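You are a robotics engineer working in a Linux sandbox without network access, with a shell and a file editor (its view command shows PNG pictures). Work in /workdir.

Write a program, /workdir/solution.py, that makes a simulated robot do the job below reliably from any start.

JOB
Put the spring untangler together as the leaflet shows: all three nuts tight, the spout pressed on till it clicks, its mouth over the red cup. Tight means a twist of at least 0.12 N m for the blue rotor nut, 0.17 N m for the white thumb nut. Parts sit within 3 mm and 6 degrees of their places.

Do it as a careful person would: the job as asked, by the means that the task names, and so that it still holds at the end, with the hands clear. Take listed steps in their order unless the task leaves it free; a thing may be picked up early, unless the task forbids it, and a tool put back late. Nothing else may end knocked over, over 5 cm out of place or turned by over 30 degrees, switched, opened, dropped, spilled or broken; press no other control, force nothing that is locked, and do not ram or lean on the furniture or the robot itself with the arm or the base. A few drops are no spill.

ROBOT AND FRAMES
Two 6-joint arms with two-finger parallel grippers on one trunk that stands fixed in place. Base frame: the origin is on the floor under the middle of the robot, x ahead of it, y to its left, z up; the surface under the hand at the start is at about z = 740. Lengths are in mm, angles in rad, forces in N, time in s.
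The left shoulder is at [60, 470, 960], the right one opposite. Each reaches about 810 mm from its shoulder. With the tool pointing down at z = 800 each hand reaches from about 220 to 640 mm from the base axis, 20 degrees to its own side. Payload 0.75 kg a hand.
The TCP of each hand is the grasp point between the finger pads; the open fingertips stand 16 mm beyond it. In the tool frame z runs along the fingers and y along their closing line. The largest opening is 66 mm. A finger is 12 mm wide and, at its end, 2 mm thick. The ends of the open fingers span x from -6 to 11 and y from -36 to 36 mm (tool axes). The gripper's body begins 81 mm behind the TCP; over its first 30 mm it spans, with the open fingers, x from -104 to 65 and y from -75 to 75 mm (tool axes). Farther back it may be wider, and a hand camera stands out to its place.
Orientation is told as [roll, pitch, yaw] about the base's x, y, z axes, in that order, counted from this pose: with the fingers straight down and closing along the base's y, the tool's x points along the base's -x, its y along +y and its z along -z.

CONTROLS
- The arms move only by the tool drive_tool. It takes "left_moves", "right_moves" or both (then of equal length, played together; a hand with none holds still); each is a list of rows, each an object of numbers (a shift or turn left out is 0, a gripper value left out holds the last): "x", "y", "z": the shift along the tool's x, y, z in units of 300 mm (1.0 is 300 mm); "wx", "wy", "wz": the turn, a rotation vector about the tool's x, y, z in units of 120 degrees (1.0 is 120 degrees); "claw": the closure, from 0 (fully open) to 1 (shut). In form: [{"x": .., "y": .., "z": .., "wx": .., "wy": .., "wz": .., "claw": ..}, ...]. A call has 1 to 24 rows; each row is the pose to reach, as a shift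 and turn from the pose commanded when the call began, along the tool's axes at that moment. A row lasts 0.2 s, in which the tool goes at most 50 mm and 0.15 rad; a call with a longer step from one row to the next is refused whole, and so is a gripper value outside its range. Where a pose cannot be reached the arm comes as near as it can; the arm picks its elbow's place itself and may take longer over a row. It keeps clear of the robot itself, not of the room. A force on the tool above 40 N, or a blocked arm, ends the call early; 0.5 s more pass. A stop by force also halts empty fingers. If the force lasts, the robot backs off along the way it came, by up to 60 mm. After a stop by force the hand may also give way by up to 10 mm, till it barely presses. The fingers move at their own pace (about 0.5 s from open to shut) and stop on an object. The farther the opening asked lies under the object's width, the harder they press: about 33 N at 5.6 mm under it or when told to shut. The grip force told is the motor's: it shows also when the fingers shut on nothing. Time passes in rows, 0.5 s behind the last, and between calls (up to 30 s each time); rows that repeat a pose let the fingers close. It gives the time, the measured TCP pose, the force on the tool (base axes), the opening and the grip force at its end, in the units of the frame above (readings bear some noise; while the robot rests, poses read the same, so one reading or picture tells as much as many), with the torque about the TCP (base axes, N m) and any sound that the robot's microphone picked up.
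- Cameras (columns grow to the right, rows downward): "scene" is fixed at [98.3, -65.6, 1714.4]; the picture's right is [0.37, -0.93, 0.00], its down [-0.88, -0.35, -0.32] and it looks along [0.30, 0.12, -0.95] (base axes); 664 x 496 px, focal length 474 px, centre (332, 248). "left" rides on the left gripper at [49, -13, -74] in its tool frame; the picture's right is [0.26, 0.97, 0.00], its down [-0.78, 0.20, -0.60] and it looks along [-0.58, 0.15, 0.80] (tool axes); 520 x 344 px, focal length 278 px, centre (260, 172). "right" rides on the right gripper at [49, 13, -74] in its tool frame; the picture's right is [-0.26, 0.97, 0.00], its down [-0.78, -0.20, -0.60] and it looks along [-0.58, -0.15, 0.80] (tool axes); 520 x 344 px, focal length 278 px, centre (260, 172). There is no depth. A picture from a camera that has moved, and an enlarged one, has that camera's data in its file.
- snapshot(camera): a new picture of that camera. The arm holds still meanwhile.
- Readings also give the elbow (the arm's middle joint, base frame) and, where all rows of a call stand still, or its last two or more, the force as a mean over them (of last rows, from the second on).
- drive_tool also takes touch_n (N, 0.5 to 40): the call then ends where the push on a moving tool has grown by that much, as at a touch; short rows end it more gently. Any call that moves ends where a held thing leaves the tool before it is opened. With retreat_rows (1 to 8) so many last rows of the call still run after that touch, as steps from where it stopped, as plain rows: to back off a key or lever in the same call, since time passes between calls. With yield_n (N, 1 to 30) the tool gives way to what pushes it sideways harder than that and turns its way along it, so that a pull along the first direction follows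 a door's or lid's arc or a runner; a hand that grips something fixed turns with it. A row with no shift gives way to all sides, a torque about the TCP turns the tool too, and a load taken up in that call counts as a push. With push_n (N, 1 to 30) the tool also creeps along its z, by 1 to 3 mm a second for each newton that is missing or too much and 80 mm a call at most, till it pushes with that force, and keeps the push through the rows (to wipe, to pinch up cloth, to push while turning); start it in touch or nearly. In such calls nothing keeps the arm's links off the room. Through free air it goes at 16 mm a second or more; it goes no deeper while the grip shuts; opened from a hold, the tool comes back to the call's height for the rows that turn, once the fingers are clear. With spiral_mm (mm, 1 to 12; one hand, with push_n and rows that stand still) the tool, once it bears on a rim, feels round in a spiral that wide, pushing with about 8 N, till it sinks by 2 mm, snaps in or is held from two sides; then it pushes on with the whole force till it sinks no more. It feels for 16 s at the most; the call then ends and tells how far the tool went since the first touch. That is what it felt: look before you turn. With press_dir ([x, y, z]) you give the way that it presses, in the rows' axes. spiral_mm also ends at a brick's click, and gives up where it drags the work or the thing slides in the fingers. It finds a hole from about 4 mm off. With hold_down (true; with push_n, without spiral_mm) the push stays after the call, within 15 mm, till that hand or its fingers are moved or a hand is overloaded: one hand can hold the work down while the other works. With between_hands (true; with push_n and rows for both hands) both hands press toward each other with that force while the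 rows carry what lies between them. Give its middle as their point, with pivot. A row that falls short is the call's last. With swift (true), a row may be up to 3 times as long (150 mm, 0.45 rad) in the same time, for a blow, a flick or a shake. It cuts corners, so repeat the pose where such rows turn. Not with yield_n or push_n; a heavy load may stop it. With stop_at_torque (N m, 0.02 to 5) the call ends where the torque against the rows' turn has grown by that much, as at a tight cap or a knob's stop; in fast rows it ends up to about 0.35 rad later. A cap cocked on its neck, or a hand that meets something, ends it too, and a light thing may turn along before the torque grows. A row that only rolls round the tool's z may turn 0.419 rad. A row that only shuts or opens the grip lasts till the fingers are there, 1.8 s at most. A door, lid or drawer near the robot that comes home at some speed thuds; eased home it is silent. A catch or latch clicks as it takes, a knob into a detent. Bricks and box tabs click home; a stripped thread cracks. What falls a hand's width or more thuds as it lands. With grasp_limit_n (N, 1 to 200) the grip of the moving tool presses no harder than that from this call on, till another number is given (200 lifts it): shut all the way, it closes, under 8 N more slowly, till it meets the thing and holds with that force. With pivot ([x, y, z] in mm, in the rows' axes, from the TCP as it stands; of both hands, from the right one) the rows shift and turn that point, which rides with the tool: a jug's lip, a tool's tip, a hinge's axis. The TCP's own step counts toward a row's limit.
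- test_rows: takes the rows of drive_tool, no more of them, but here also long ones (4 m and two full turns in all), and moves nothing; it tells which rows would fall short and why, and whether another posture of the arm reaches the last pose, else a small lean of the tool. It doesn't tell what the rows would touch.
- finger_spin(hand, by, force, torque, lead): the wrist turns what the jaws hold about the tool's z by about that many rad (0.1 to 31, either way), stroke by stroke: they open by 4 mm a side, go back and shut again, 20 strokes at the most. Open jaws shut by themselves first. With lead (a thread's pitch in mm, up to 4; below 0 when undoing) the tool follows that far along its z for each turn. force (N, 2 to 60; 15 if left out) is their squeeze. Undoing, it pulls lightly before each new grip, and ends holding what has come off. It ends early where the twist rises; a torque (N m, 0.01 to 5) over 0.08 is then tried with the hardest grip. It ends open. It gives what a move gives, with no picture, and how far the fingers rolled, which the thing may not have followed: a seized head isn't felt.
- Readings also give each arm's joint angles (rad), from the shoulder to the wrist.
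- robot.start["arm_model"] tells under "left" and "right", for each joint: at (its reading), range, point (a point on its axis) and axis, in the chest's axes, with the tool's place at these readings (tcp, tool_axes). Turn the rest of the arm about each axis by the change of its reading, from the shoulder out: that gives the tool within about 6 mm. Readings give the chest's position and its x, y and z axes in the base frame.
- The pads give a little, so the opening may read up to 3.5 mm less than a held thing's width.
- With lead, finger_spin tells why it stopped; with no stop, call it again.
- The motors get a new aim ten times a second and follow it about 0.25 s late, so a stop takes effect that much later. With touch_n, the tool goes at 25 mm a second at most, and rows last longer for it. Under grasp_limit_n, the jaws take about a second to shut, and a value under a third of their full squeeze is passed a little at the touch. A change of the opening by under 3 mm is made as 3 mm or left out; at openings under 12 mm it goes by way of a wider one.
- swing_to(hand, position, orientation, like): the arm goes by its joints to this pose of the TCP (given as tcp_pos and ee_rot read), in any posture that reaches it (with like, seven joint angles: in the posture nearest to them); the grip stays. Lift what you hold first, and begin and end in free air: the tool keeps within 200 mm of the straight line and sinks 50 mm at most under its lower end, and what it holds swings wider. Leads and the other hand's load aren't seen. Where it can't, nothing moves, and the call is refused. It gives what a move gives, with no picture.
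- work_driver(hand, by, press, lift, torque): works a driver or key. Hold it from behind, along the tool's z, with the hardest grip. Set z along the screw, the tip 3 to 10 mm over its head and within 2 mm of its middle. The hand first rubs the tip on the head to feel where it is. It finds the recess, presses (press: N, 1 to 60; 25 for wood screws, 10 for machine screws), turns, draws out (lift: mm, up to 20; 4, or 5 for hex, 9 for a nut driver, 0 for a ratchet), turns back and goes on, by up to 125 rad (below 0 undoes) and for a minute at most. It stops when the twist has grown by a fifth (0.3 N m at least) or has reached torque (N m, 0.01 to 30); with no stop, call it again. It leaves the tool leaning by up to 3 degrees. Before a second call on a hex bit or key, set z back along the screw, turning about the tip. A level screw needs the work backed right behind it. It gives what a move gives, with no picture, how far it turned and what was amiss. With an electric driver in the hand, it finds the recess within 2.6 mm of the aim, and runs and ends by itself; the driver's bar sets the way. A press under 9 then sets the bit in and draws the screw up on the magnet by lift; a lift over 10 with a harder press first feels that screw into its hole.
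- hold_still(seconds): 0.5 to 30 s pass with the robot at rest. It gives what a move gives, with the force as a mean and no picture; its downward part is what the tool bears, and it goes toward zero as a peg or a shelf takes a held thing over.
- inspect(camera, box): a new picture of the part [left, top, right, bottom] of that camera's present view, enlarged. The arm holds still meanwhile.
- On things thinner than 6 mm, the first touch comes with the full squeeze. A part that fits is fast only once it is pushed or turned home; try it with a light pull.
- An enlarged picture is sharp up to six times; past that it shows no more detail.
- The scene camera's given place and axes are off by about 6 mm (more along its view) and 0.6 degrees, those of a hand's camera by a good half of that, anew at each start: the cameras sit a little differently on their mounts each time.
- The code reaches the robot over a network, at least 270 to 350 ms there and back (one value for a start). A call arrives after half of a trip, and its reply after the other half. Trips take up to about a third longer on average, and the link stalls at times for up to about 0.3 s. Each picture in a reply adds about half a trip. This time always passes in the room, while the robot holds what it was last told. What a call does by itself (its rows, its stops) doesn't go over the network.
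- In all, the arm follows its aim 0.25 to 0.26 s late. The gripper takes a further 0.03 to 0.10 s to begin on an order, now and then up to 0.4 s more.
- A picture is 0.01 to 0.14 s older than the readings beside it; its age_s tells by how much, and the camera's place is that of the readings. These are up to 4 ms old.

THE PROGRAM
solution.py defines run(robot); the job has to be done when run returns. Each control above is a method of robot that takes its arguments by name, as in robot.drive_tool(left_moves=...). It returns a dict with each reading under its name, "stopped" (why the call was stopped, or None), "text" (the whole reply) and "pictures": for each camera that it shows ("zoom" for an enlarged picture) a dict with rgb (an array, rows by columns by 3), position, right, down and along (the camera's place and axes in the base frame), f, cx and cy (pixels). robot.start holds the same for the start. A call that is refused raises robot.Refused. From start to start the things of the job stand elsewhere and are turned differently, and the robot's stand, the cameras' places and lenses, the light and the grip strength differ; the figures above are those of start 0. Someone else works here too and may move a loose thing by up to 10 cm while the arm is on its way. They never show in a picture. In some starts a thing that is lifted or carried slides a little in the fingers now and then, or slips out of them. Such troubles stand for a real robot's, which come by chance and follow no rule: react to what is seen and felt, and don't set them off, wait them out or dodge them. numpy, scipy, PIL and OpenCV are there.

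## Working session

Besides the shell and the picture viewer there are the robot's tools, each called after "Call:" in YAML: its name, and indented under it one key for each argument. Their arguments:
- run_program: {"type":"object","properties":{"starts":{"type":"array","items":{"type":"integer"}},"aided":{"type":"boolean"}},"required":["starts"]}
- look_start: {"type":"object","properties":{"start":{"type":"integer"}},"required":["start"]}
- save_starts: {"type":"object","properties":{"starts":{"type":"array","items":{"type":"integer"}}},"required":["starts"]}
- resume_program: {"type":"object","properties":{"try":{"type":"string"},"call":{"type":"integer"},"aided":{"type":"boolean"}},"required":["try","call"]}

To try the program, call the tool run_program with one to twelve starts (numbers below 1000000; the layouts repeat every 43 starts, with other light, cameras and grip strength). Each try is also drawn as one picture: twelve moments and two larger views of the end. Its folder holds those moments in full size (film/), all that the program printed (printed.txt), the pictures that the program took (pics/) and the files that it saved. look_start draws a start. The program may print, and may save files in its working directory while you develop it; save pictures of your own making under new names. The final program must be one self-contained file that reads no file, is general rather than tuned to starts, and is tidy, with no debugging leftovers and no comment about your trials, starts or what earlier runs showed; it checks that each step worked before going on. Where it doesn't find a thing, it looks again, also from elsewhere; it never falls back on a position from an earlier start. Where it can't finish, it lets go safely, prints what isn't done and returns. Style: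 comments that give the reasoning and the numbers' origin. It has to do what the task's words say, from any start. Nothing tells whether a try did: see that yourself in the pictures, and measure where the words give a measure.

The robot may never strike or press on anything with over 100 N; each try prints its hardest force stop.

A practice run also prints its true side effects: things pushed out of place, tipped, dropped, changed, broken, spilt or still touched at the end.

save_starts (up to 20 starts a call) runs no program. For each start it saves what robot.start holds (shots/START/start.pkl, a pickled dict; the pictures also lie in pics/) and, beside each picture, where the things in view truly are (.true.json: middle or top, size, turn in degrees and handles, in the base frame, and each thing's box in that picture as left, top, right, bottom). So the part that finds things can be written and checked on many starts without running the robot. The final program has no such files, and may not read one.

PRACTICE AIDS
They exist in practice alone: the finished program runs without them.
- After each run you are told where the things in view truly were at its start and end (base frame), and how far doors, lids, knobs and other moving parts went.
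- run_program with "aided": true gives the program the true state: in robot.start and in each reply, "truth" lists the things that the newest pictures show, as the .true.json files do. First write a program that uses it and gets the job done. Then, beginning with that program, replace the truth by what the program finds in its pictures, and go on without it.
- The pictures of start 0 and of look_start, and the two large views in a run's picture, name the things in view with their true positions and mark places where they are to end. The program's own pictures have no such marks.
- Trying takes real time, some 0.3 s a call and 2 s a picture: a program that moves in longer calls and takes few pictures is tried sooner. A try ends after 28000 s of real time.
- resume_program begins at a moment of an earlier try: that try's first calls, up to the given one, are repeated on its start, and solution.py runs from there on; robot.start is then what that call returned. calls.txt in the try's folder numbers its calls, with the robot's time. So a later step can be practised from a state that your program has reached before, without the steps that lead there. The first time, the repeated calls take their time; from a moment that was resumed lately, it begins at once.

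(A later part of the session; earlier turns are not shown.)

```bash
cd /workdir && sed -n 1090,1590p solution.py
```

```text
# ---------------------------------------------------------------------------------------- arms

# What is off about an arm: six joint zeros, the shoulder's pose and the camera's pose on the hand.
ERROR_SIZE = np.r_[np.array([0.7, 0.7, 0.7, 2, 2, 2]) * DEG, [2] * 3, [0.2 * DEG] * 3,
                   [4] * 3, [0.3 * DEG] * 3]
# How far a joint stays behind its aim after a short step, and how widely it lands round that.
STICKING = np.array([0.0025, 0.016, 0.005, 0.002, 0.003, 0.003])
SCATTER = np.array([0.0016, 0.0035, 0.004, 0.0016, 0.0035, 0.0025])
STIFFNESS = np.array([43, 265, 227, 10, 37, 10.4])    # of the joints, in N m to the radian
JOINT_SETS = np.array(list(product((False, True), repeat=6))[1:])
ROW_UNITS = np.array([300] * 3 + [120 * DEG] * 3)     # of drive_tool's shifts and turns


def sag(q):
    """The shoulder and the elbow hang below their aim in proportion to the hand's lever."""
    fore = FOREARM * np.sin(q[1] + q[2]) + 90 * np.sin(q[1] + q[2] + q[4] * np.cos(q[3]))
    whole = fore + UPPER_ARM * np.sin(q[1] + CRANK)
    return np.array([0, 0.011 * whole, 0.008 * fore, 0, 0, 0]) / 300


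class Arm:
    """One arm. Poses are true ones, by the calibration; `q` and `aim` are in the motors' terms."""

    def __init__(self, rig, hand):
        self.rig, self.hand = rig, hand
        self.errors = np.zeros(18)
        self.biases = [np.zeros(6)]                   # of the pose reading against the pictures'
        self.claw, self.holding = 0.0, None           # holding: (part, its pose in the tool frame)
        self.note(rig.robot.start)
        self.aim = self.q - sag(self.q)

    def note(self, reply):
        if self.hand + "_tcp_pos" not in reply:
            return
        at, rot, angles, self.opening = (
            reply[f"{self.hand}_{key}"] for key in ("tcp_pos", "ee_rot", "joint angles", "opening"))
        self.force = np.array(reply[self.hand + "_contact_force"])
        self.read = pose(at, Rotation.from_euler("xyz", rot).as_matrix() @ DOWN)
        # The pose reading is finer than the joint readings, which only pick the branch.
        angles, bias = np.delete(angles, 2), np.mean(self.biases, axis=0)
        q = backward(self.hand, pose(at + bias[:3], turn(bias[3:]) @ self.read[:3, :3]), angles)
        self.q = angles if q is None or abs(q - angles).max() > 0.02 else q

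    def joints_in(self, picture):
        return backward(self.hand, picture.told @ inv(camera_mount(self.hand)), self.q)

    def stand(self):
        at = pose(SHOULDER[self.hand])
        return at @ nudge(self.errors[6:12]) @ inv(at)

    def mount(self):
        return camera_mount(self.hand) @ nudge(self.errors[12:])

    def tool(self, q=None):
        return self.stand() @ forward(self.hand, (self.q if q is None else q) + self.errors[:6])

    def joints(self, T, like=None):
        """The joint readings at which the tool is truly at T, or None if that is out of range."""
        q = backward(self.hand, inv(self.stand()) @ T, like)
        if q is None:
            return None
        q = q - self.errors[:6]
        return q if (q > JOINT_LOW + 0.04).all() and (q < JOINT_HIGH - 0.04).all() else None

    def play(self, aims, claw=None, **options):
        """Sends joint aims as rows, 24 to a call. Returns the last reply."""
        self.claw = self.claw if claw is None else float(claw)
        for first in range(0, len(aims), 24):
            chunk, origin = aims[first:first + 24], forward(self.hand, self.aim)
            rows = [gap(origin, forward(self.hand, q)) / ROW_UNITS for q in chunk]
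            rows = [dict(zip(("x", "y", "z", "wx", "wy", "wz"), row.tolist())) for row in rows]
            if claw is not None:
                rows = [dict(row, claw=self.claw) for row in rows]
            reply = self.rig.call("drive_tool", **{self.hand + "_moves": rows}, **options)
            self.aim = chunk[-1]
            if reply["stopped"]:
                self.forget_aim()
                break
        return reply

    def forget_aim(self):
        """After the robot has chosen an aim itself, all that is known is that it lies near."""
        self.aim = self.q - sag(self.q)

    def relax(self):
        """Takes the aim back to where the arm is, so that it stops pushing."""
        self.ease_to(self.q - sag(self.q), 0.03)

    def correct_aim(self, path):
        """After a move through free air. A joint that has just moved lands within its scatter of
        where it was sent, and none rests farther from its aim than its friction allows. What goes
        beyond that shows that the aim isn't where it is believed to be."""
        miss = (self.q - path[-1]) * (abs(path[-1] - path[-5:][0]) > 0.01)
        rest, room = self.q - sag(self.q), STICKING + 2.5 * SCATTER
        aim = self.aim + miss - 0.6 * miss.clip(-0.008, 0.008)
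        self.aim = np.clip(aim, rest - room, rest + room)

    def follow(self, path, speed=35.0, **options):
        """Runs through joint postures at about `speed` mm a row, easing in and out."""
        path = np.array([self.q, *path])
        poses = [forward(self.hand, q) for q in path]
        steps = np.array([gap(a, b) for a, b in zip(poses, poses[1:])])
        rows = np.maximum(np.linalg.norm(steps[:, :3], axis=1) / speed,
                          np.linalg.norm(steps[:, 3:], axis=1) / min(0.11, speed / 250))
        rows = np.r_[0, np.cumsum(rows + 1e-6)]
        ease = np.minimum(np.arange(1, int(rows[-1]) + 4), 3.0)
        ease = np.cumsum(np.minimum(ease, ease[::-1]))
        path = np.array([np.interp(ease / ease[-1] * rows[-1], rows, joint) for joint in path.T]).T
        # Each joint's aim leads it by its friction, in the direction in which it is going.
        aims, lead = [self.aim], self.aim - self.q + sag(self.q)
        for before, q in zip([self.q, *path], path):
            going = np.minimum(abs(q - before) / 0.002, 1)
            lead = lead + going * (0.8 * STICKING * np.sign(q - before) - lead)
            aim = q - sag(q) + lead
            step = gap(forward(self.hand, aims[-1]), forward(self.hand, aim))
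            count = int(max(norm(step[:3]) / 47, norm(step[3:]) / 0.14)) + 1       # a row's limits
            aims += list(np.linspace(aims[-1], aim, count + 1)[1:])
        return self.play(aims[1:], **options)

    def straight(self, A, B, like):
        """Joint postures that take the tool along a straight line; None if one is out of range."""
        x, path = gap(A, B), []
        for t in np.linspace(0, 1, int(max(norm(x[:3]) / 15, norm(x[3:]) / 0.1)) + 2)[1:]:
            like = self.joints(A @ nudge(t * x), like)
            if like is None:
                return None
            path.append(like)
        return path

    def slide(self, T, speed=15.0, **options):
        path = self.straight(self.tool(), T, self.q)
        if path is None:
            raise Trouble(f"the {self.hand} arm can't reach along that line")
        return self.follow(path, speed, **options)

    def home_in(self, T, point=(0, 0, 0), across=0.6, height=1.5, degrees=0.8, tries=25):
        """Trims until `point` of the tool is within these tolerances of where T has it.

        Every joint that moves lands at random within its SCATTER, so each try moves only the
        set of joints that promises the least error, and the others stay stuck where they are.
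        """
        scale = 1 / np.array([across, across, height] + [degrees * DEG] * 3)
        lead = np.outer((-1, 1), STICKING)
        for _ in range(tries):
            now = self.tool()
            miss = scale * np.r_[apply(T, point) - apply(now, point),
                                 turn_of(T[:3, :3] @ now[:3, :3].T)]
            if max(norm(miss[:2]), abs(miss[2]), norm(miss[3:])) < 1:
                return True
            J = jacobian(self.hand, self.q + self.errors[:6])
            J[:3] += np.cross(J[3:].T, now[:3, :3] @ point).T
            J *= scale[:, None]
            plans = []
            for moved in JOINT_SETS:
                step = np.zeros(6)
                step[moved] = np.linalg.lstsq(J[:, moved], miss, rcond=None)[0]
                plans.append((norm(miss - J @ step) ** 2 + 0.6 * norm(J * SCATTER * moved) ** 2,
                              step))
            step = min(plans, key=lambda plan: plan[0])[1]
            before, way, joints = self.q, (step > 0).astype(int), np.arange(6)
            aim = np.where(step != 0, before + step - sag(before) + lead[way, joints], self.aim)
            count = int(abs(step).max() / 0.02) + 1
            if self.play(list(np.linspace(self.aim, aim, count + 1)[1:]))["stopped"]:
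                return False
            short = np.where(step != 0, before + step - self.q, 0)
            lead[way, joints] += 0.6 * short
            lead = np.clip(lead, -STICKING - 5 * SCATTER, STICKING + 5 * SCATTER)
        return False

    def dip(self, depth):
        """Lowers the tool by the shoulder alone, which keeps it best on its line, until it has
        sunk by `depth` or bears on something with about 3 N. Tells whether it got down."""
        lever, goal = -jacobian(self.hand, self.q)[2, 1], self.tool()[2, 3] - depth
        aim, stalls = self.aim.copy(), 0
        aim[1] = max(aim[1], (self.q - sag(self.q) + 0.6 * STICKING)[1])
        while self.tool()[2, 3] > goal and stalls < 3:
            before, aim = self.tool()[2, 3], aim + [0, 2.5 / lever, 0, 0, 0, 0]
            if self.play([(self.aim + aim) / 2, aim])["stopped"]:
                return False
            stalls = stalls + 1 if before - self.tool()[2, 3] < 0.9 else 0
        return stalls < 3

    def pushing(self, force, going=None):
        """The aim at which the tool pushes with this force while the joints are `going` that way,
        or while something holds it where it is."""
        torque = force @ jacobian(self.hand, self.q)[:3] / 1000
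        going = torque if going is None else going / 0.02
        return self.q - sag(self.q) + torque / STIFFNESS + STICKING * np.clip(going, -1, 1)

    def ease_to(self, aim, step=0.012, **options):
        count = int(abs(aim - self.aim).max() / step) + 1
        return self.play(list(np.linspace(self.aim, aim, count + 1)[1:]), **options)

    def open_to(self, opening, **options):
        return self.play([self.aim] * 2, claw=np.clip(1 - opening / WIDEST, 0, 1), **options)

    def roll_to(self, angle, opening=None, step=0.4, **options):
        """Turns the last joint alone, by `step` a row, after the fingers have had their time."""
        aims = list(np.linspace(self.aim, np.r_[self.aim[:5], angle],
                                int(abs(angle - self.aim[5]) / step) + 2)[1:])
        if opening is None:
            return self.play(aims, **options)
        return self.play([self.aim] * 3 + aims, claw=1 - opening / WIDEST, **options)


class Rig:
    """The robot with its cameras, and their calibration."""

    def __init__(self, robot):
        self.robot = robot
        self.arms = {hand: Arm(self, hand) for hand in HANDS}
        self.scene_error, self.clicked = np.zeros(6), False
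        pictures = robot.start["pictures"]
        self.usual_greens = {camera: green_in(data["rgb"]) for camera, data in pictures.items()}
        self.greens = dict(self.usual_greens)
        self.lenses = {camera: self.develop(camera, data) for camera, data in pictures.items()}

    def call(self, name, **arguments):
        try:
            reply = getattr(self.robot, name)(**arguments)
        except self.robot.Refused as refusal:
            raise Trouble(f"{name} was refused: {refusal}") from None
        for arm in self.arms.values():
            arm.note(reply)
        heard = reply["text"].partition("heard:")[2].partition("\n")[0]
        self.clicked |= "click" in heard or "snap" in heard
        return reply

    def develop(self, camera, data):
        # Each picture has its own exposure, so the table in it is the better measure of its light.
        green, share = table_colour(data["rgb"], self.usual_greens[camera])
        if share > 0.1:
            self.greens[camera] = green
        green = self.greens[camera]
        picture = Picture(data, green, camera)
        if camera in self.arms:
            arm = self.arms[camera]
            picture.q, picture.opening = arm.joints_in(picture), round(arm.opening, 1)
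            told = picture.told @ inv(camera_mount(camera))
            arm.biases.append(np.r_[told[:3, 3] - arm.read[:3, 3],
                                    turn_of(told[:3, :3] @ arm.read[:3, :3].T)])
        self.place(picture)
        return picture

    def place(self, picture):
        """Gives a picture its camera's calibrated pose."""
        if picture.camera in self.arms:
            arm = self.arms[picture.camera]
            picture.pose = arm.tool(picture.q) @ arm.mount()
            picture.blinds = [(fingers_shape(picture.opening), inv(arm.mount()))]
        else:
            picture.pose = picture.told @ nudge(self.scene_error)

    def snapshot(self, camera):
        return self.develop(camera, self.call("snapshot", camera=camera)["pictures"][camera])

    def camera_pose(self, camera):
        if camera in self.arms:
            return self.arms[camera].tool() @ self.arms[camera].mount()
        return self.lenses[camera].told @ nudge(self.scene_error)

    def close_up(self, camera, points, margin):
        """An enlarged picture of these points and `margin` mm round them; None if out of view."""
        lens = self.lenses[camera]
        seen = apply(inv(self.camera_pose(camera)), np.reshape(points, (-1, 3)))
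        uv = lens.pixels(seen[seen[:, 2] > 20])
        if not lens.inside(uv).any():
            return None
        room = margin * lens.f / np.median(seen[:, 2].clip(20))
        low, high = np.maximum(uv.min(0) - room, 0), np.minimum(uv.max(0) + room, lens.size)
        half = lens.size / 2 * np.clip(((high - low) / lens.size).max(), 1 / 6, 1)
        if half[0] > 0.45 * lens.size[0]:
            return self.snapshot(camera)
        middle = np.clip((low + high) / 2, half, lens.size - half)
        box = [int(v) for v in (*(middle - half), *(middle + half))]
        reply = self.call("inspect", camera=camera, box=box)
        return self.develop(camera, reply["pictures"]["zoom"])

    def calibrate(self, base_views, finger_views, base):
        """Fits the errors of both arms and of the scene camera, and the base's pose, to views of
        the base and of the fingers. A view is (picture, pose in its camera's frame, information).
        """
        size = np.r_[ERROR_SIZE, ERROR_SIZE, [5, 5, 8], [0.6 * DEG] * 3,
                     [30, 30, 0.5], np.array([0.15, 0.15, 10]) * DEG]
        # No view counts as better than the arm's own model is: 0.2 mm and 0.08 degrees.
        roots = [np.linalg.cholesky(np.linalg.inv(np.linalg.inv(information + 1e-6 * np.eye(6))
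                                                  + spread(0.2, 0.08))).T
                 for *_, information in base_views + finger_views]

        def misses(x):
            errors = x * size
            self.arms["left"].errors, self.arms["right"].errors = errors[:18], errors[18:36]
            self.scene_error, B = errors[36:42], base @ nudge(errors[42:])
            for picture, *_ in base_views:
                self.place(picture)
            gaps = [gap(picture.pose @ seen, B) for picture, seen, _ in base_views]
            gaps += [gap(self.arms[picture.camera].mount() @ seen, np.eye(4))
                     for picture, seen, _ in finger_views]
            gaps = np.array([root @ g for root, g in zip(roots, gaps)])
            return gaps, np.linalg.norm(gaps, axis=1, keepdims=True)

        x, trust = np.zeros(48), 1.0
        for _ in range(3):                            # a view that disagrees loses its say
            x = least_squares(lambda x: np.r_[(misses(x)[0] * trust).ravel(), x], x, method="lm",
                              ftol=1e-3).x
            trust = 1 / np.hypot(1, misses(x)[1] / 5)
        return base @ nudge((x * size)[42:]), misses(x)[1].ravel()


# ------------------------------------------------------------------------------- keeping clear

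@lru_cache(maxsize=None)
def gripper(opening):
    """Points on the gripper in the tool frame, each with the radius that it stands for."""
    fingers, hand = fingers_shape(opening), hand_shape().skin(13)
    near, far = fingers.skin(3), fingers.skin(7)
    fingers = np.vstack([near[near[:, 2] > -6], far[far[:, 2] <= -6]])
    return np.vstack([np.c_[fingers, np.where(fingers[:, 2] > -6, 0, 1.5)],
                      np.c_[hand, np.full(len(hand), 6.0)]])


def forearm(hand, q):
    """The same for the forearm, which is up to 70 mm thick. At a long reach it lies low."""
    axis = rz(-MIRROR[hand] * q[5]) @ ry(-q[4]) @ UP
    return np.c_[-HAND * UP - np.outer(np.linspace(0, FOREARM, 21), axis), np.full(21, 35.0)]


class Room:
    """Obstacles as a cloud of points."""

    def __init__(self, *clouds):
        self.points = np.vstack([np.empty((0, 3)), *clouds])
        self.tree = cKDTree(np.vstack([(0, 0, -1000), self.points]), balanced_tree=False)

    def clearance(self, T, cloud, most=20.0):
        points, radii = apply(T, cloud[:, :3]), cloud[:, 3]
        d = self.tree.query(points, distance_upper_bound=most + radii.max())[0]
        return min(float((d - radii).min()), most)


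def smeared(points, mm):
    """Where a thing's points may come to lie if it ends up this far from where it is meant to."""
    return np.vstack([points[k % 2::2] + rz(k * PI / 3) @ (mm, 0, 0) for k in range(6)])


def above_table(T, cloud):
    return float((cloud[:, :3] @ T[2, :3] - cloud[:, 3]).min()) + T[2, 3] - TABLE


class Clutter:
    """Whatever has no model, as a height map. A spot is free once any camera has seen the green
    table through it, and a thing reaches up only as far as such free spots let it."""
    CELL, LEVELS = 5.0, np.arange(2.0, 270, 8)

    def __init__(self):
        self.xy = np.stack(np.mgrid[150:760:self.CELL, -600:520:self.CELL], -1)
        self.levels = np.full(self.xy.shape[:2], len(self.LEVELS))
        self.paper = np.zeros(self.levels.shape, bool)
        # A rod may lie just clear of the table, so two low heights have to be seen free as well.
        self.rods = {z: np.ones(self.levels.shape, bool) for z in (7, 12)}

    def carve(self, picture):
        def shows(mask, xy, z):
            return picture.read(mask, np.c_[xy, np.full(len(xy), TABLE + z)])
        green = ndimage.binary_erosion(picture.colour("green") > 0.6)
        for k, z in enumerate(self.LEVELS):
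            cells = self.levels > k
            self.levels[cells] = np.where(shows(green, self.xy[cells], z), k, self.levels[cells])
        for z, cells in self.rods.items():
            cells[cells] = ~shows(green, self.xy[cells], z)
        pale = shows(picture.colour("white") > 0.5, self.xy.reshape(-1, 2), 0)
        self.paper |= pale.reshape(self.paper.shape)

    def explain(self, points, margin=9.0):
        """Takes out the cells under a thing that has a model."""
        hull = ConvexHull(points[:, :2]).equations
        for cells in (self.levels, *self.rods.values()):
            cells[(self.xy @ hull[:, :2].T + hull[:, 2] < margin).all(-1)] = 0

    def depth(self, free):
        return ndimage.distance_transform_edt(~free) * self.CELL

    def inland(self):
        """How far each spot lies within the table's edge. The table's side is green too, which
        puts the edge up to 10 mm too far out."""
        top = ndimage.binary_opening(self.levels == 0, np.ones((5, 5)))
        hull = ConvexHull(self.xy[top]).equations
        return -(self.xy @ hull[:, :2].T + hull[:, 2]).max(-1) - 7

    def cells(self, points):
        """Indices into the map."""
        ij = ((points[..., :2] - self.xy[0, 0]) / self.CELL).round().astype(int)
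        return tuple(np.moveaxis(ij.clip(0, np.array(self.levels.shape) - 1), -1, 0))

    def space(self, points):
        """A map of how far each spot is from these points and from the table's edge."""
        taken = np.zeros((2, *self.levels.shape), bool)
        taken[0][self.cells(points)] = True
        taken[1][self.cells(points[points[:, 2] > TABLE + 60])] = True
        # The gripper needs more room beside tall things. Cells that were never seen to be free
        # are mostly shadows of things that have a model, so those count for less.
        return np.min([self.depth(taken[0]), self.depth(taken[1]) - 12,
                       self.depth(self.levels > 0) + 10, self.inland()], axis=0)

    def points(self):
        free, on_table = self.levels == 0, self.inland() > 5
        # The leaflets are the wide pale things; they are tents, 265 high with sides of slope 3.
        leaflet = ndimage.binary_opening(self.paper & ~free & (free.sum(0) > 10), np.ones((22, 22)))
        leaflet = ndimage.binary_dilation(leaflet, iterations=3)
        depth = self.depth(free)
        limit = np.where(leaflet, 10 + 3 * depth, np.minimum(30 + 6 * depth, 130) * on_table)
        height = np.minimum(np.r_[0, self.LEVELS + 4][self.levels], limit)
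        height *= ndimage.binary_opening(~free, np.ones((2, 2)))      # single cells are grain
        for z, cells in self.rods.items():
            height = np.maximum(height, (z + 4) * cells * on_table)
        # Thin things such as springs show smaller than they are.
        wide = ndimage.binary_opening(~free, np.ones((12, 12)))
        wide = ndimage.binary_dilation(wide, iterations=3)
        height = np.maximum(height, ndimage.maximum_filter((height + 4) * (height > 0) * ~wide, 3))
        lowest = ndimage.minimum_filter(height, 3)
        out = [np.c_[self.xy[height > 0], TABLE + height[height > 0]]]
        for z in self.LEVELS:
            side = (lowest <= z) & (z < height)
            out.append(np.c_[self.xy[side], np.full(side.sum(), TABLE + z)])
        return np.vstack(out)


# The front edge of the robot's own platform, which stands 90 mm above the table.
PLATFORM = np.mgrid[150:196:9, -600:601:9, 790:836:9].reshape(3, -1).T.astype(float)


def strain(arm, T, like=None):
    """How awkward it is for the arm to hold the tool at T (inf if it can't), and the posture."""
    q = arm.joints(T, like)
    if q is None or q[4] < 0.25 or abs(q[3]) > 1.45 or abs(q[5]) > 2.9:
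        return np.inf, None
    # Near full stretch the arm's friction is felt many times over along its reach.
    stretch = norm(T[:3, 3] - HAND * T[:3, 2] - SHOULDER[arm.hand])
    if stretch > 597:
        return np.inf, None
    lean = np.arccos(np.clip(-T[2, 2], -1, 1))
    return ((max(stretch - 500, 0) / 45) ** 2 + (lean / 0.55) ** 2 + q[3] ** 2
            + (q[5] / 3.5) ** 2), q


def backed(T, distance):
    return T @ pose((0, 0, -distance))


def raised(T, height):
    return pose((0, 0, height)) @ T


def route(arm, goal, room, cloud):
    """Joint postures to `goal` by the lowest way that keeps 20 mm clear, or less near its ends;
    and by how much the best way falls short of that, as a share of what may be risked."""
    def lifted(q, height):
        T = arm.tool(q)
        if T[2, 3] >= height:
            return []
        axis, path = unit(np.cross(UP, SHOULDER[arm.hand] - T[:3, 3])), []
        for z in np.linspace(T[2, 3], height, int((height - T[2, 3]) / 50) + 2)[1:]:
            for lean in np.arange(0, 0.8, 0.04):      # high up, the wrist doesn't reach as far out
                up = pose((*T[:2, 3], z), turn(lean * axis) @ T[:3, :3])
                if norm(up[:3, 3] - HAND * up[:3, 2] - SHOULDER[arm.hand]) < 598:
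                    break
            q = arm.joints(up, q)
            if q is None:
                break
            path.append(q)
        return path

    def clear(q):
        T = arm.tool(q)
        return min(room.clearance(T, cloud), room.clearance(T, forearm(arm.hand, q)),
                   above_table(T, cloud))
    ends = [(arm.tool(q), clear(q) - 2) for q in (arm.q, goal)]
    best = -np.inf, None
    for height in (0, 840, 890, 940, 990, 1040, 1100, 1160):
        corners = [arm.q, *lifted(arm.q, height), *lifted(goal, height)[::-1], goal]
        path, spare = [], 0.0
        for a, b in zip(corners, corners[1:]):
            count = int(abs((b - a) * (3, 3, 2, 1, 1, 0.6)).max() / 0.1) + 2   # by each one's lever
            path += list(np.linspace(a, b, count)[1:])
        for q in path:
            wanted = min([19] + [c + 0.2 * norm(arm.tool(q)[:3, 3] - T[:3, 3]) for T, c in ends])
            # A slow arm keeps within about 5 mm of its way.
            spare = min(spare, (clear(q) - wanted) / max(wanted - 6, 8))
            if spare < best[0]:
                break
        if spare > best[0]:
            best = spare, path
        if spare >= 0:
            break
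    return best[1], -best[0]


# ------------------------------------------------------------------------- moving and looking

PARKED = {hand: pose((250, -400 * MIRROR[hand], 1100), DOWN) for hand in HANDS}
# The table within the arms' reach, in cells that one enlarged picture shows sharply enough.
```

```bash
cd /workdir && sed -n 1590,2020p solution.py
```

```text
# The table within the arms' reach, in cells that one enlarged picture shows sharply enough.
CELLS = [np.array([(x + dx, y + dy, TABLE) for dx, dy in product((0, 160), (0, 200))])
         for x, y in product(range(190, 660, 160), range(-560, 440, 200))]
TOWER = skin("base")[skin("base")[:, 2] > 14]         # all of the base but its plate
# Another kit lies at the far right, with parts of like colours. That side is searched last.
LOOKOUTS = [np.array([x, y, TABLE]) for x, y in [(530, 30), (320, 30), (530, 270), (320, 270),
                                                 (530, -190), (320, -190), (430, -460)]]


def log(*words):
    print(*words, flush=True)


class Bench:
    """What is known of the table, how the arms move over it, and how things are found on it."""

    def __init__(self, robot):
        self.rig = Rig(robot)
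        self.arms = self.rig.arms
        self.base, self.board, self.parts = Part("base"), Part("board"), make_parts()
        self.clutter = Clutter()
        self.clutter.carve(self.rig.lenses["scene"])
        self.course = []                              # poses that the base is about to go through
        self.mirages = []                             # where a close look didn't find a part
        self.shunned = []                             # points where nothing is to be set down
        self.failed_grips = []                        # as poses of the tool
        self.doubts = set()                           # to be told at the end
        self.rng, self.calibrated = np.random.default_rng(0), False

    # What stands where.

    def holder(self, part):
        return next((a for a in self.arms.values() if a.holding and a.holding[0] is part), None)

    def other(self, arm):
        return next(a for a in self.arms.values() if a is not arm)

    def watcher(self, point):
        """The arm that is to look at a point: the nearer one, unless its view is blocked."""
        return min(self.arms.values(),
                   key=lambda arm: (bool(arm.holding), norm(point - SHOULDER[arm.hand])))

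    def loose(self):
        return [p for p in self.parts if not p.fitted and p.T is not None and not self.holder(p)]

    def body(self, part):
        """A part's shape; for the base, together with all that has been fitted to it."""
        return alone(part.name) + [(p.shape, raised(p.place, p.height)) for p in self.parts
                                   if p.fitted and part is self.base]

    def things(self, without=()):
        """(part, pose) of all that has a model and isn't in a hand."""
        things = [(p, p.T) for p in (self.base, self.board, *self.loose()) if p.T is not None]
        if self.base not in without:
            things += [(p, self.base.T @ raised(p.place, p.height)) for p in self.parts if p.fitted]
        return [(p, T) for p, T in things if p not in without]

    def room(self, without=(), extra=()):
        return Room(self.clutter.points(), PLATFORM, *extra,
                    *(apply(T, skin(p.name)) for p, T in self.things(without)))

    def site(self):
        """Where the base is going to stand."""
        return self.course[-1] if self.course else self.base.T

    def later_room(self, part, without=(), extra=()):
        """The room as it will be when this part's turn comes."""
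        turns = [k for k, p in enumerate(self.parts) if p.name == part.name]
        built = [apply(self.site() @ p.place, skin(p.name)) for p in self.parts[:turns[-1]]]
        built.append(smeared(apply(self.site(), skin("base")), 8 * bool(self.course)))
        return self.room([part, self.base, *self.parts[:turns[0]], *without], [*built, *extra])

    def load(self, arm):
        """The gripper's points and those of what it holds."""
        cloud = gripper(round(arm.opening))
        if arm.holding:
            part, H = arm.holding
            points = apply(H, skin(part.name)[::5])
            cloud = np.vstack([cloud, np.c_[points, np.ones(len(points))]])
        return cloud

    def outline(self, arm):
        return apply(arm.tool(), self.load(arm)[:, :3])

    # Moving.

    def checked(self, arm, reply):
        if arm.holding:
            self.feel_held(arm, "left the tool" in (reply["stopped"] or ""))
        if reply["stopped"]:
            raise Trouble(f"the {arm.hand} arm was stopped: {reply['stopped']}")

    def feel_held(self, arm, gone=False):
        """The fingers close up when a thing leaves them."""
        part = arm.holding[0]
        if gone or arm.opening < max(0.3, 0.5 * part.hold.width - 2):
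            arm.holding, part.T = None, None
            part.astray = norm((arm.tool() - self.base.T)[:2, 3]) < 150
            arm.open_to(part.hold.opening, grasp_limit_n=200)
            raise Trouble(f"the {part.name} has slipped out of the fingers")

    def travel(self, arm, T):
        other, parking = self.other(arm), T is PARKED[arm.hand]
        if not parking and not other.holding:
            self.park(other)
        goal = arm.joints(T)
        if goal is None:
            raise Trouble(f"the {arm.hand} arm can't reach there")
        room = self.room(extra=[self.outline(other)])
        path, short = route(arm, goal, room, self.load(arm))
        if short > 1 and not parking:
            raise Trouble(f"the {arm.hand} arm has no clear way")
        speed = 14.0 if short > 0.7 else 26.0 if arm.holding else 36.0
        self.checked(arm, arm.follow(path, speed))
        arm.correct_aim(path)

    def park(self, arm):
        if norm(gap(arm.tool(), PARKED[arm.hand])[:3]) > 60:
            self.travel(arm, PARKED[arm.hand])

    def slide(self, arm, T, speed=12.0):
        self.checked(arm, arm.slide(T, speed))

    def lower(self, arm, T):
        """Goes down to T in short stages, or until the hand stops following.

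        The joints are soft, so an aim a few mm beyond a contact presses with a few newtons.
        """
        stalls = 0
        for _ in range(14):
            left = (arm.tool() - T)[2, 3]
            if left < 0.5 or stalls == 2:
                break
            self.slide(arm, raised(T, left - min(7.0, left + 2) - 2 * stalls), speed=3.0)
            stalls = stalls + 1 if left - (arm.tool() - T)[2, 3] < 0.8 else 0

    def viewpoints(self, arm, target, count):
        """Postures high over the table from which the target shows just beyond the fingers."""
        mount, room, found = camera_mount(arm.hand), self.room(), []
        ray = mount[:3, :3] @ unit((0, -0.22, 1))
        for _ in range(20000):
            eye = self.rng.uniform((240, -330, 1030), (560, 330, 1160))
            R, sight = rz(self.rng.uniform(-PI, PI)) @ DOWN, unit(target - eye)
            R = turn(unit(np.cross(R @ ray, sight)) * np.arccos(R @ ray @ sight)) @ R
            T = pose(eye - R @ mount[:3, 3], R)
            cost, q = strain(arm, T)
            if cost < 6 and T[2, 3] > 970 and room.clearance(T, self.load(arm), 45) > 40:
                found.append(q)
                if len(found) == count:
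                    return np.array(found)
        raise Trouble(f"the {arm.hand} arm has nowhere to look from")

    def look_from_above(self, arm, target):
        """Each time from a new place: the nearest to the target of a few."""
        tools = [arm.tool(q) for q in self.viewpoints(arm, target, 4)]
        self.travel(arm, min(tools, key=lambda T: norm(T[:3, 3] - target)))

    # Looking at a thing that is believed to be somewhere.

    def close_view(self, camera, part, T, cov, margin, earlier=()):
        """A new close-up, and the part fitted to it and to any earlier ones."""
        picture = self.rig.close_up(camera, apply(T, skin(part.name)[::20]), margin)
        if picture is None:
            return None, Fit(T)
        others = [(p.shape, A) for p, A in self.things([part]) if norm((A - T)[:3, 3]) < 200]
        for arm in self.arms.values():
            if arm.holding and arm.holding[0] is not part:
                others.append((arm.holding[0].shape, arm.tool() @ arm.holding[1]))
            if arm.holding and arm.hand != camera:
                others.append((fingers_shape(round(arm.opening)), arm.tool()))
        # The rotor's disc fits at any turn, so its blades are tried all round.
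        turns = ROUND[:6] if part.name == "rotor" and part in self.loose() else ROUND[:1]
        fits = [(T @ S, fit([picture, *earlier], self.body(part), T @ S, cov, others))
                for S in turns]
        T, found = max(fits, key=lambda tried: tried[1].edges + 0.02 * (tried is fits[0]))
        if not earlier:
            found.T = tempered(part.name, found, T, cov, picture.pose[:3, 3])
        return picture, found

    def update(self, arm, part, shift):
        """Brings a loose part's pose up to date; tells whether it showed."""
        # A propped spout is tilted far, and its fit takes several rounds to get there.
        rounds, good = (4, 0.65) if part.name == "spout" else (2, 0.0)
        cov, margin, best = resting(part, part.T, shift), 6 + 2 * shift, 0.0
        for _ in range(rounds):
            found = self.close_view(arm.hand, part, part.T, cov, margin)[1]
            if convincing(part.name, found, expected=True) and found.edges > best:
                part.T, best = levelled(part.name, found.T), found.edges
            if best > good:
                break
            cov, margin = resting(part, part.T, 9, height=7, tilt=5), 30
        return best > 0

    def look_at(self, arm, part, shift):
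        if part is self.base:
            self.check_base(arm, shift)
        elif not self.update(arm, part, shift):
            self.doubt_place(part)
            raise Trouble(f"the {part.name} isn't where it was")

    def watch(self, camera):
        """Notices a loose part that has been moved, and may now be in a hand's way: the bare table
        shows where it was, as nothing would that only hid it. One alarm for each will do.

        A fifth of the part has to lie 7 mm deep in bare table, which is more than the cameras are
        off. The table always shows through the clear drum, so that is left out.
        """
        picture = self.rig.snapshot(camera)
        self.clutter.carve(picture)
        bare = cv2.distanceTransform(np.uint8(picture.colour("green") > 0.6), cv2.DIST_L2, 3)
        for part in self.loose():
            points = apply(part.T, skin(part.name))
            mm = picture.read(bare, points) * norm((part.T - picture.pose)[:3, 3]) / picture.f
            if np.quantile(mm, 0.8) > 7 and not part.missed and part.name != "drum":
                part.missed = True
                raise Trouble(f"the {part.name} has been moved")

    def doubt_place(self, part):
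        """The part has to be found anew, and near here only a hand's camera will be believed."""
        self.mirages.append((part.name, middle_of(part.name, part.T)))
        part.T = None

    def look_at_base(self, arm, shift):
        """Fits the base to new pictures until it holds still; tells whether it showed."""
        for _ in range(5):
            before, cov = self.base.T, spread([shift, shift, 0.2], [0.1, 0.1, 0.7 * shift])
            found = self.close_view(arm.hand, self.base, before, cov, 3 * shift)[1]
            if found.edges < 0.48 or found.count < 60:
                return False
            # It stands level on the table, and what counts is where its upper end is.
            self.base.T = flat(*apply(found.T, 90 * UP)[:2], yaw_of(found.T), before[2, 3])
            moved = norm(gap(before, self.base.T) * (1, 1, 0, 0, 0, 80))
            if max(shift, moved) < 2:
                break
            shift = max(min(shift, moved / 2), 0.8)
        return True

    def check_base(self, arm, shift):
        """Brings the base's pose up to date; if it doesn't show from here, the hand goes up."""
        if not self.look_at_base(arm, shift):
            self.find_base(arm)

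    def find_base(self, arm):
        """From above all of the base shows, so that a wrong match is told from the right one."""
        if arm.holding:                               # that would block the view
            self.park(arm)
            arm = self.other(arm)
        for k in range(5):
            if k == 2 and self.search([self.base]):
                break
            self.look_from_above(arm, apply(self.base.T, (34, 0, 90)))
            if self.look_at_base(arm, 9.0):
                return
        raise Trouble("the base is nowhere to be seen")

    def measure_held(self, arm, camera=None):
        """Finds how the part really lies in the fingers; tells whether it showed."""
        self.feel_held(arm)
        part, H = arm.holding
        T, pads = arm.tool() @ H, arm.tool() @ pose((PAD_X, 0, 10))
        # It can slide and turn between the pads far more than across them.
        for shift, degrees in (((1.2, 0.5, 1.2), (2, 3, 2)), ((4, 1, 4), (5, 14, 6))):
            cov = spinless(part, seen_from(pads, T, shift, degrees))
            picture, found = self.close_view(camera or arm.hand, part, T, cov, 8 + 3 * shift[0])
            if found.count >= 20 and found.edges > 0.45:
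                arm.holding = part, inv(arm.tool(None if camera else picture.q)) @ found.T
                return True
        return False

    # Searching the table.

    def grounded(self, part, T, eye):
        """One view tells little of distance: T is moved along the line of sight until the thing
        rests on the table, the peg board or the base's plate."""
        if perched(part.name, T):
            return T
        points = apply(T, skin(part.name))
        floor = np.full(len(points), TABLE)
        for slab, top in ((self.board, 12), (self.base, 10)):
            if slab.T is not None and part in self.parts:
                normals, limits, _ = slab.shape.blocks[0]
                below = apply(inv(slab.T), points) * (1, 1, 0) + 5 * UP
                floor[(below @ normals.T < limits - 3).all(1)] = TABLE + top
        ray = eye - middle_of(part.name, T)
        return pose(ray / ray[2] * (floor - points[:, 2]).max()) @ T

    def identify(self, camera, part, guesses):
        """Tries the best guesses for each resting attitude on close-ups; the winner or None."""
        name, size, tried, best = part.name, size_of(part.name), [], (0.72, None)
        alike = Room(*(apply(T, skin(p.name)) for p, T in self.things([part])
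                       if colour_of(p.name) == colour_of(name) and p in self.parts))
        beside = Room(*(apply(p.T, skin(p.name)) for p in self.loose() if p is not part)).points
        # From afar, the same thing would be mistaken for the part again.
        wrong = [at for kind, at in self.mirages if kind == name and camera == "scene"]
        guesses = [guess for guess in guesses
                   if all(norm(middle_of(name, guess[2]) - at) > 9 + 0.4 * size for at in wrong)]
        guesses.sort(key=lambda guess: -guess[0])
        for merit, rest, T in guesses:
            middle, near = middle_of(name, T), [at for k, at in tried if k == rest]
            if (merit < (0.55 if rest else 0.4) * guesses[0][0] or len(near) == (2 if rest else 4)
                    or any(norm(middle - at) < size for at in near)
                    or alike.tree.query(middle)[0] < 8.5):
                continue
            tried.append((rest, middle))
            T = self.grounded(part, T, self.rig.camera_pose(camera)[:3, 3])
            cov = resting(part, T, 2 + 0.06 * size, *((8, 14) if name == "spout" else (3, 1)))
            picture, found = self.close_view(camera, part, T, cov, 14)
            if name == "spout":                       # its outline changes as it tilts
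                picture, found = self.close_view(camera, part, found.T, 0.4 * cov, 14)
            if convincing(name, found):
                # Upside down, a thing shows only some of the same edges, and those fit as well.
                # So does the rim of some larger thing, on one side, and any straight edge fits the
                # circles of a thing on its side. A mere glimpse fits anything.
                on_side = name not in SAME and abs(found.T[2, 2]) < 0.3
                merit = (found.merit + 0.12 * (rest <= 0)
                         - (3 if on_side else 1.5) * max(0.45 - found.all_round, 0)
                         - 0.6 * spill(picture, name, found.T, beside)
                         - 0.3 * ramp(found.count, 70, 20))
                if merit > best[0]:
                    best = merit, self.grounded(part, levelled(name, found.T), picture.pose[:3, 3])
        return best[1]

    def search_on_top(self, part):
        """Looks for a dropped part on the untangler: about its own place, or lying on top."""
        place = self.base.T @ part.place
        level = LID_TOP if part.name == "cup" else part.place[2, 3]
        cell = apply(self.base.T, level * UP) + [*product((-35, 35), (-35, 35), [0])]
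        arm = self.watcher(place[:3, 3])
        self.look_from_above(arm, place[:3, 3])
        picture = self.rig.close_up(arm.hand, cell, 50)
        guesses = scan(picture, part.name, self.body(part), cell) if picture else []
        guesses.append((max([0.3] + [merit for merit, *_ in guesses]), -1,
                        raised(place, min(part.entry / 2, 6))))
        part.T = self.identify(arm.hand, part, guesses)

    def search(self, parts):
        """Looks for things all over the table, with the scene camera and then with the hands'
        from one place after another. Returns those that it doesn't find."""
        # What may lie on top of others, or carry them, comes first.
        missing = sorted(parts, key=lambda part: part.name not in ("base", "board", "spout"))
        for target in [None, *LOOKOUTS]:
            if not missing:
                break
            if target is None:
                camera, cells = "scene", [cell for cell in CELLS if cell[0, 1] > -400]
                for arm in self.arms.values():
                    self.park(arm)
            else:
                arm = self.watcher(target)
                camera, cells = arm.hand, [c for c in CELLS if norm(c.mean(0) - target) < 240]
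                self.look_from_above(arm, target)
                arm.open_to(WIDEST)
            guesses = {part.name: [] for part in missing}
            # The base's round tower would pass for the faint drum.
            tower = () if self.base in missing else apply(self.base.T, TOWER)
            for cell in cells:
                picture = self.rig.close_up(camera, np.vstack([cell, cell + 50 * UP]), 30)
                if picture is not None:
                    self.clutter.carve(picture)
                    for name, part in {part.name: part for part in missing}.items():
                        guesses[name] += scan(picture, name, self.body(part), cell, tower)
            for part in missing[:]:
                T = self.identify(camera, part, guesses[part.name])
                # From afar, a cup or a nut looks much the same either way up.
                if T is not None and (camera != "scene" or T[2, 2] > -0.9):
                    part.T = T
                    self.clutter.explain(apply(T, skin(part.name)))
                    missing.remove(part)
        return missing

    # Calibration.

    def base_view(self, picture, shift, degrees):
        """The base as a camera that may be this far off shows it, first wide, then enlarged."""
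        B = self.base.T
        cov = seen_from(picture.pose, B, shift, degrees) + spread((10, 10, 3), (0.5, 0.5, 2))
        found = fit([picture], alone("base"), B, cov)
        picture.cache.clear()
        if found.edges > 0.45:
            picture = self.rig.close_up(picture.camera, apply(found.T, skin("base")[::50]), 10)
            found = fit([picture], alone("base"), found.T,
                        np.linalg.inv(0.1 * found.information + np.linalg.inv(cov)))
            picture.cache.clear()
            if found.edges > 0.58:
                return [(picture, inv(picture.pose) @ found.T, found.information)]
        return []

    def finger_view(self, arm, picture):
        tool, blinds, picture.blinds = arm.tool(picture.q), picture.blinds, []
        found = fit([picture], [(fingers_shape(picture.opening), np.eye(4))], tool,
                    seen_from(picture.pose, tool, 4, 0.3) + spread(0.01, 0.01))
        picture.blinds = blinds
        return [(picture, inv(picture.pose) @ found.T, found.information)] * (found.edges > 0.85)

    def calibrate(self):
        """Each hand camera looks at the base from eight sides, and at its own fingers."""
        if self.search([self.base]):
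            raise Trouble("the base is nowhere to be seen")
        scene_views, base_views, finger_views, wide = [], [], [], []
        for arm in self.arms.values():
            postures = self.viewpoints(arm, apply(self.base.T, (34, 0, 70)), 120)
            scaled, chosen, views = postures / postures.std(0), [0], []
            while len(chosen) < 8:                    # as unlike as can be
                apart = np.linalg.norm(scaled[:, None] - scaled[chosen], axis=2).min(1)
                chosen.append(apart.argmax())
            for k, q in enumerate(sorted(postures[chosen], key=lambda q: q[5])):
                # An arm may be in the scene camera's way, so it tries until it has a good view.
                scene_views = scene_views or self.base_view(self.rig.snapshot("scene"), 6, 0.6)
                self.travel(arm, arm.tool(q))
                arm.open_to((WIDEST, 48)[k % 2])
                wide.append(self.rig.snapshot(arm.hand))
                finger_views += self.finger_view(arm, wide[-1])
                views += self.base_view(wide[-1], 8, 2.5)
            if len(views) < 6:
                raise Trouble(f"the {arm.hand} camera doesn't make out the base")
            base_views += views
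        self.base.T, misses = self.rig.calibrate(scene_views + base_views, finger_views,
                                                 self.base.T)
        log(f"calibrated on {len(scene_views)} + {len(base_views)} + {len(finger_views)} views, "
            f"which miss by {np.median(misses):.1f} to {misses.max():.1f} standard deviations")
        if np.quantile(misses, 0.8) > 6:
            raise Trouble("the views of the base disagree")
        self.clutter, self.calibrated = Clutter(), True
        for picture in wide:
            self.rig.place(picture)
            self.clutter.carve(picture)
            picture.cache.clear()
        self.clutter.carve(self.rig.snapshot("scene"))
        self.clutter.explain(apply(self.base.T, skin("base")))
```

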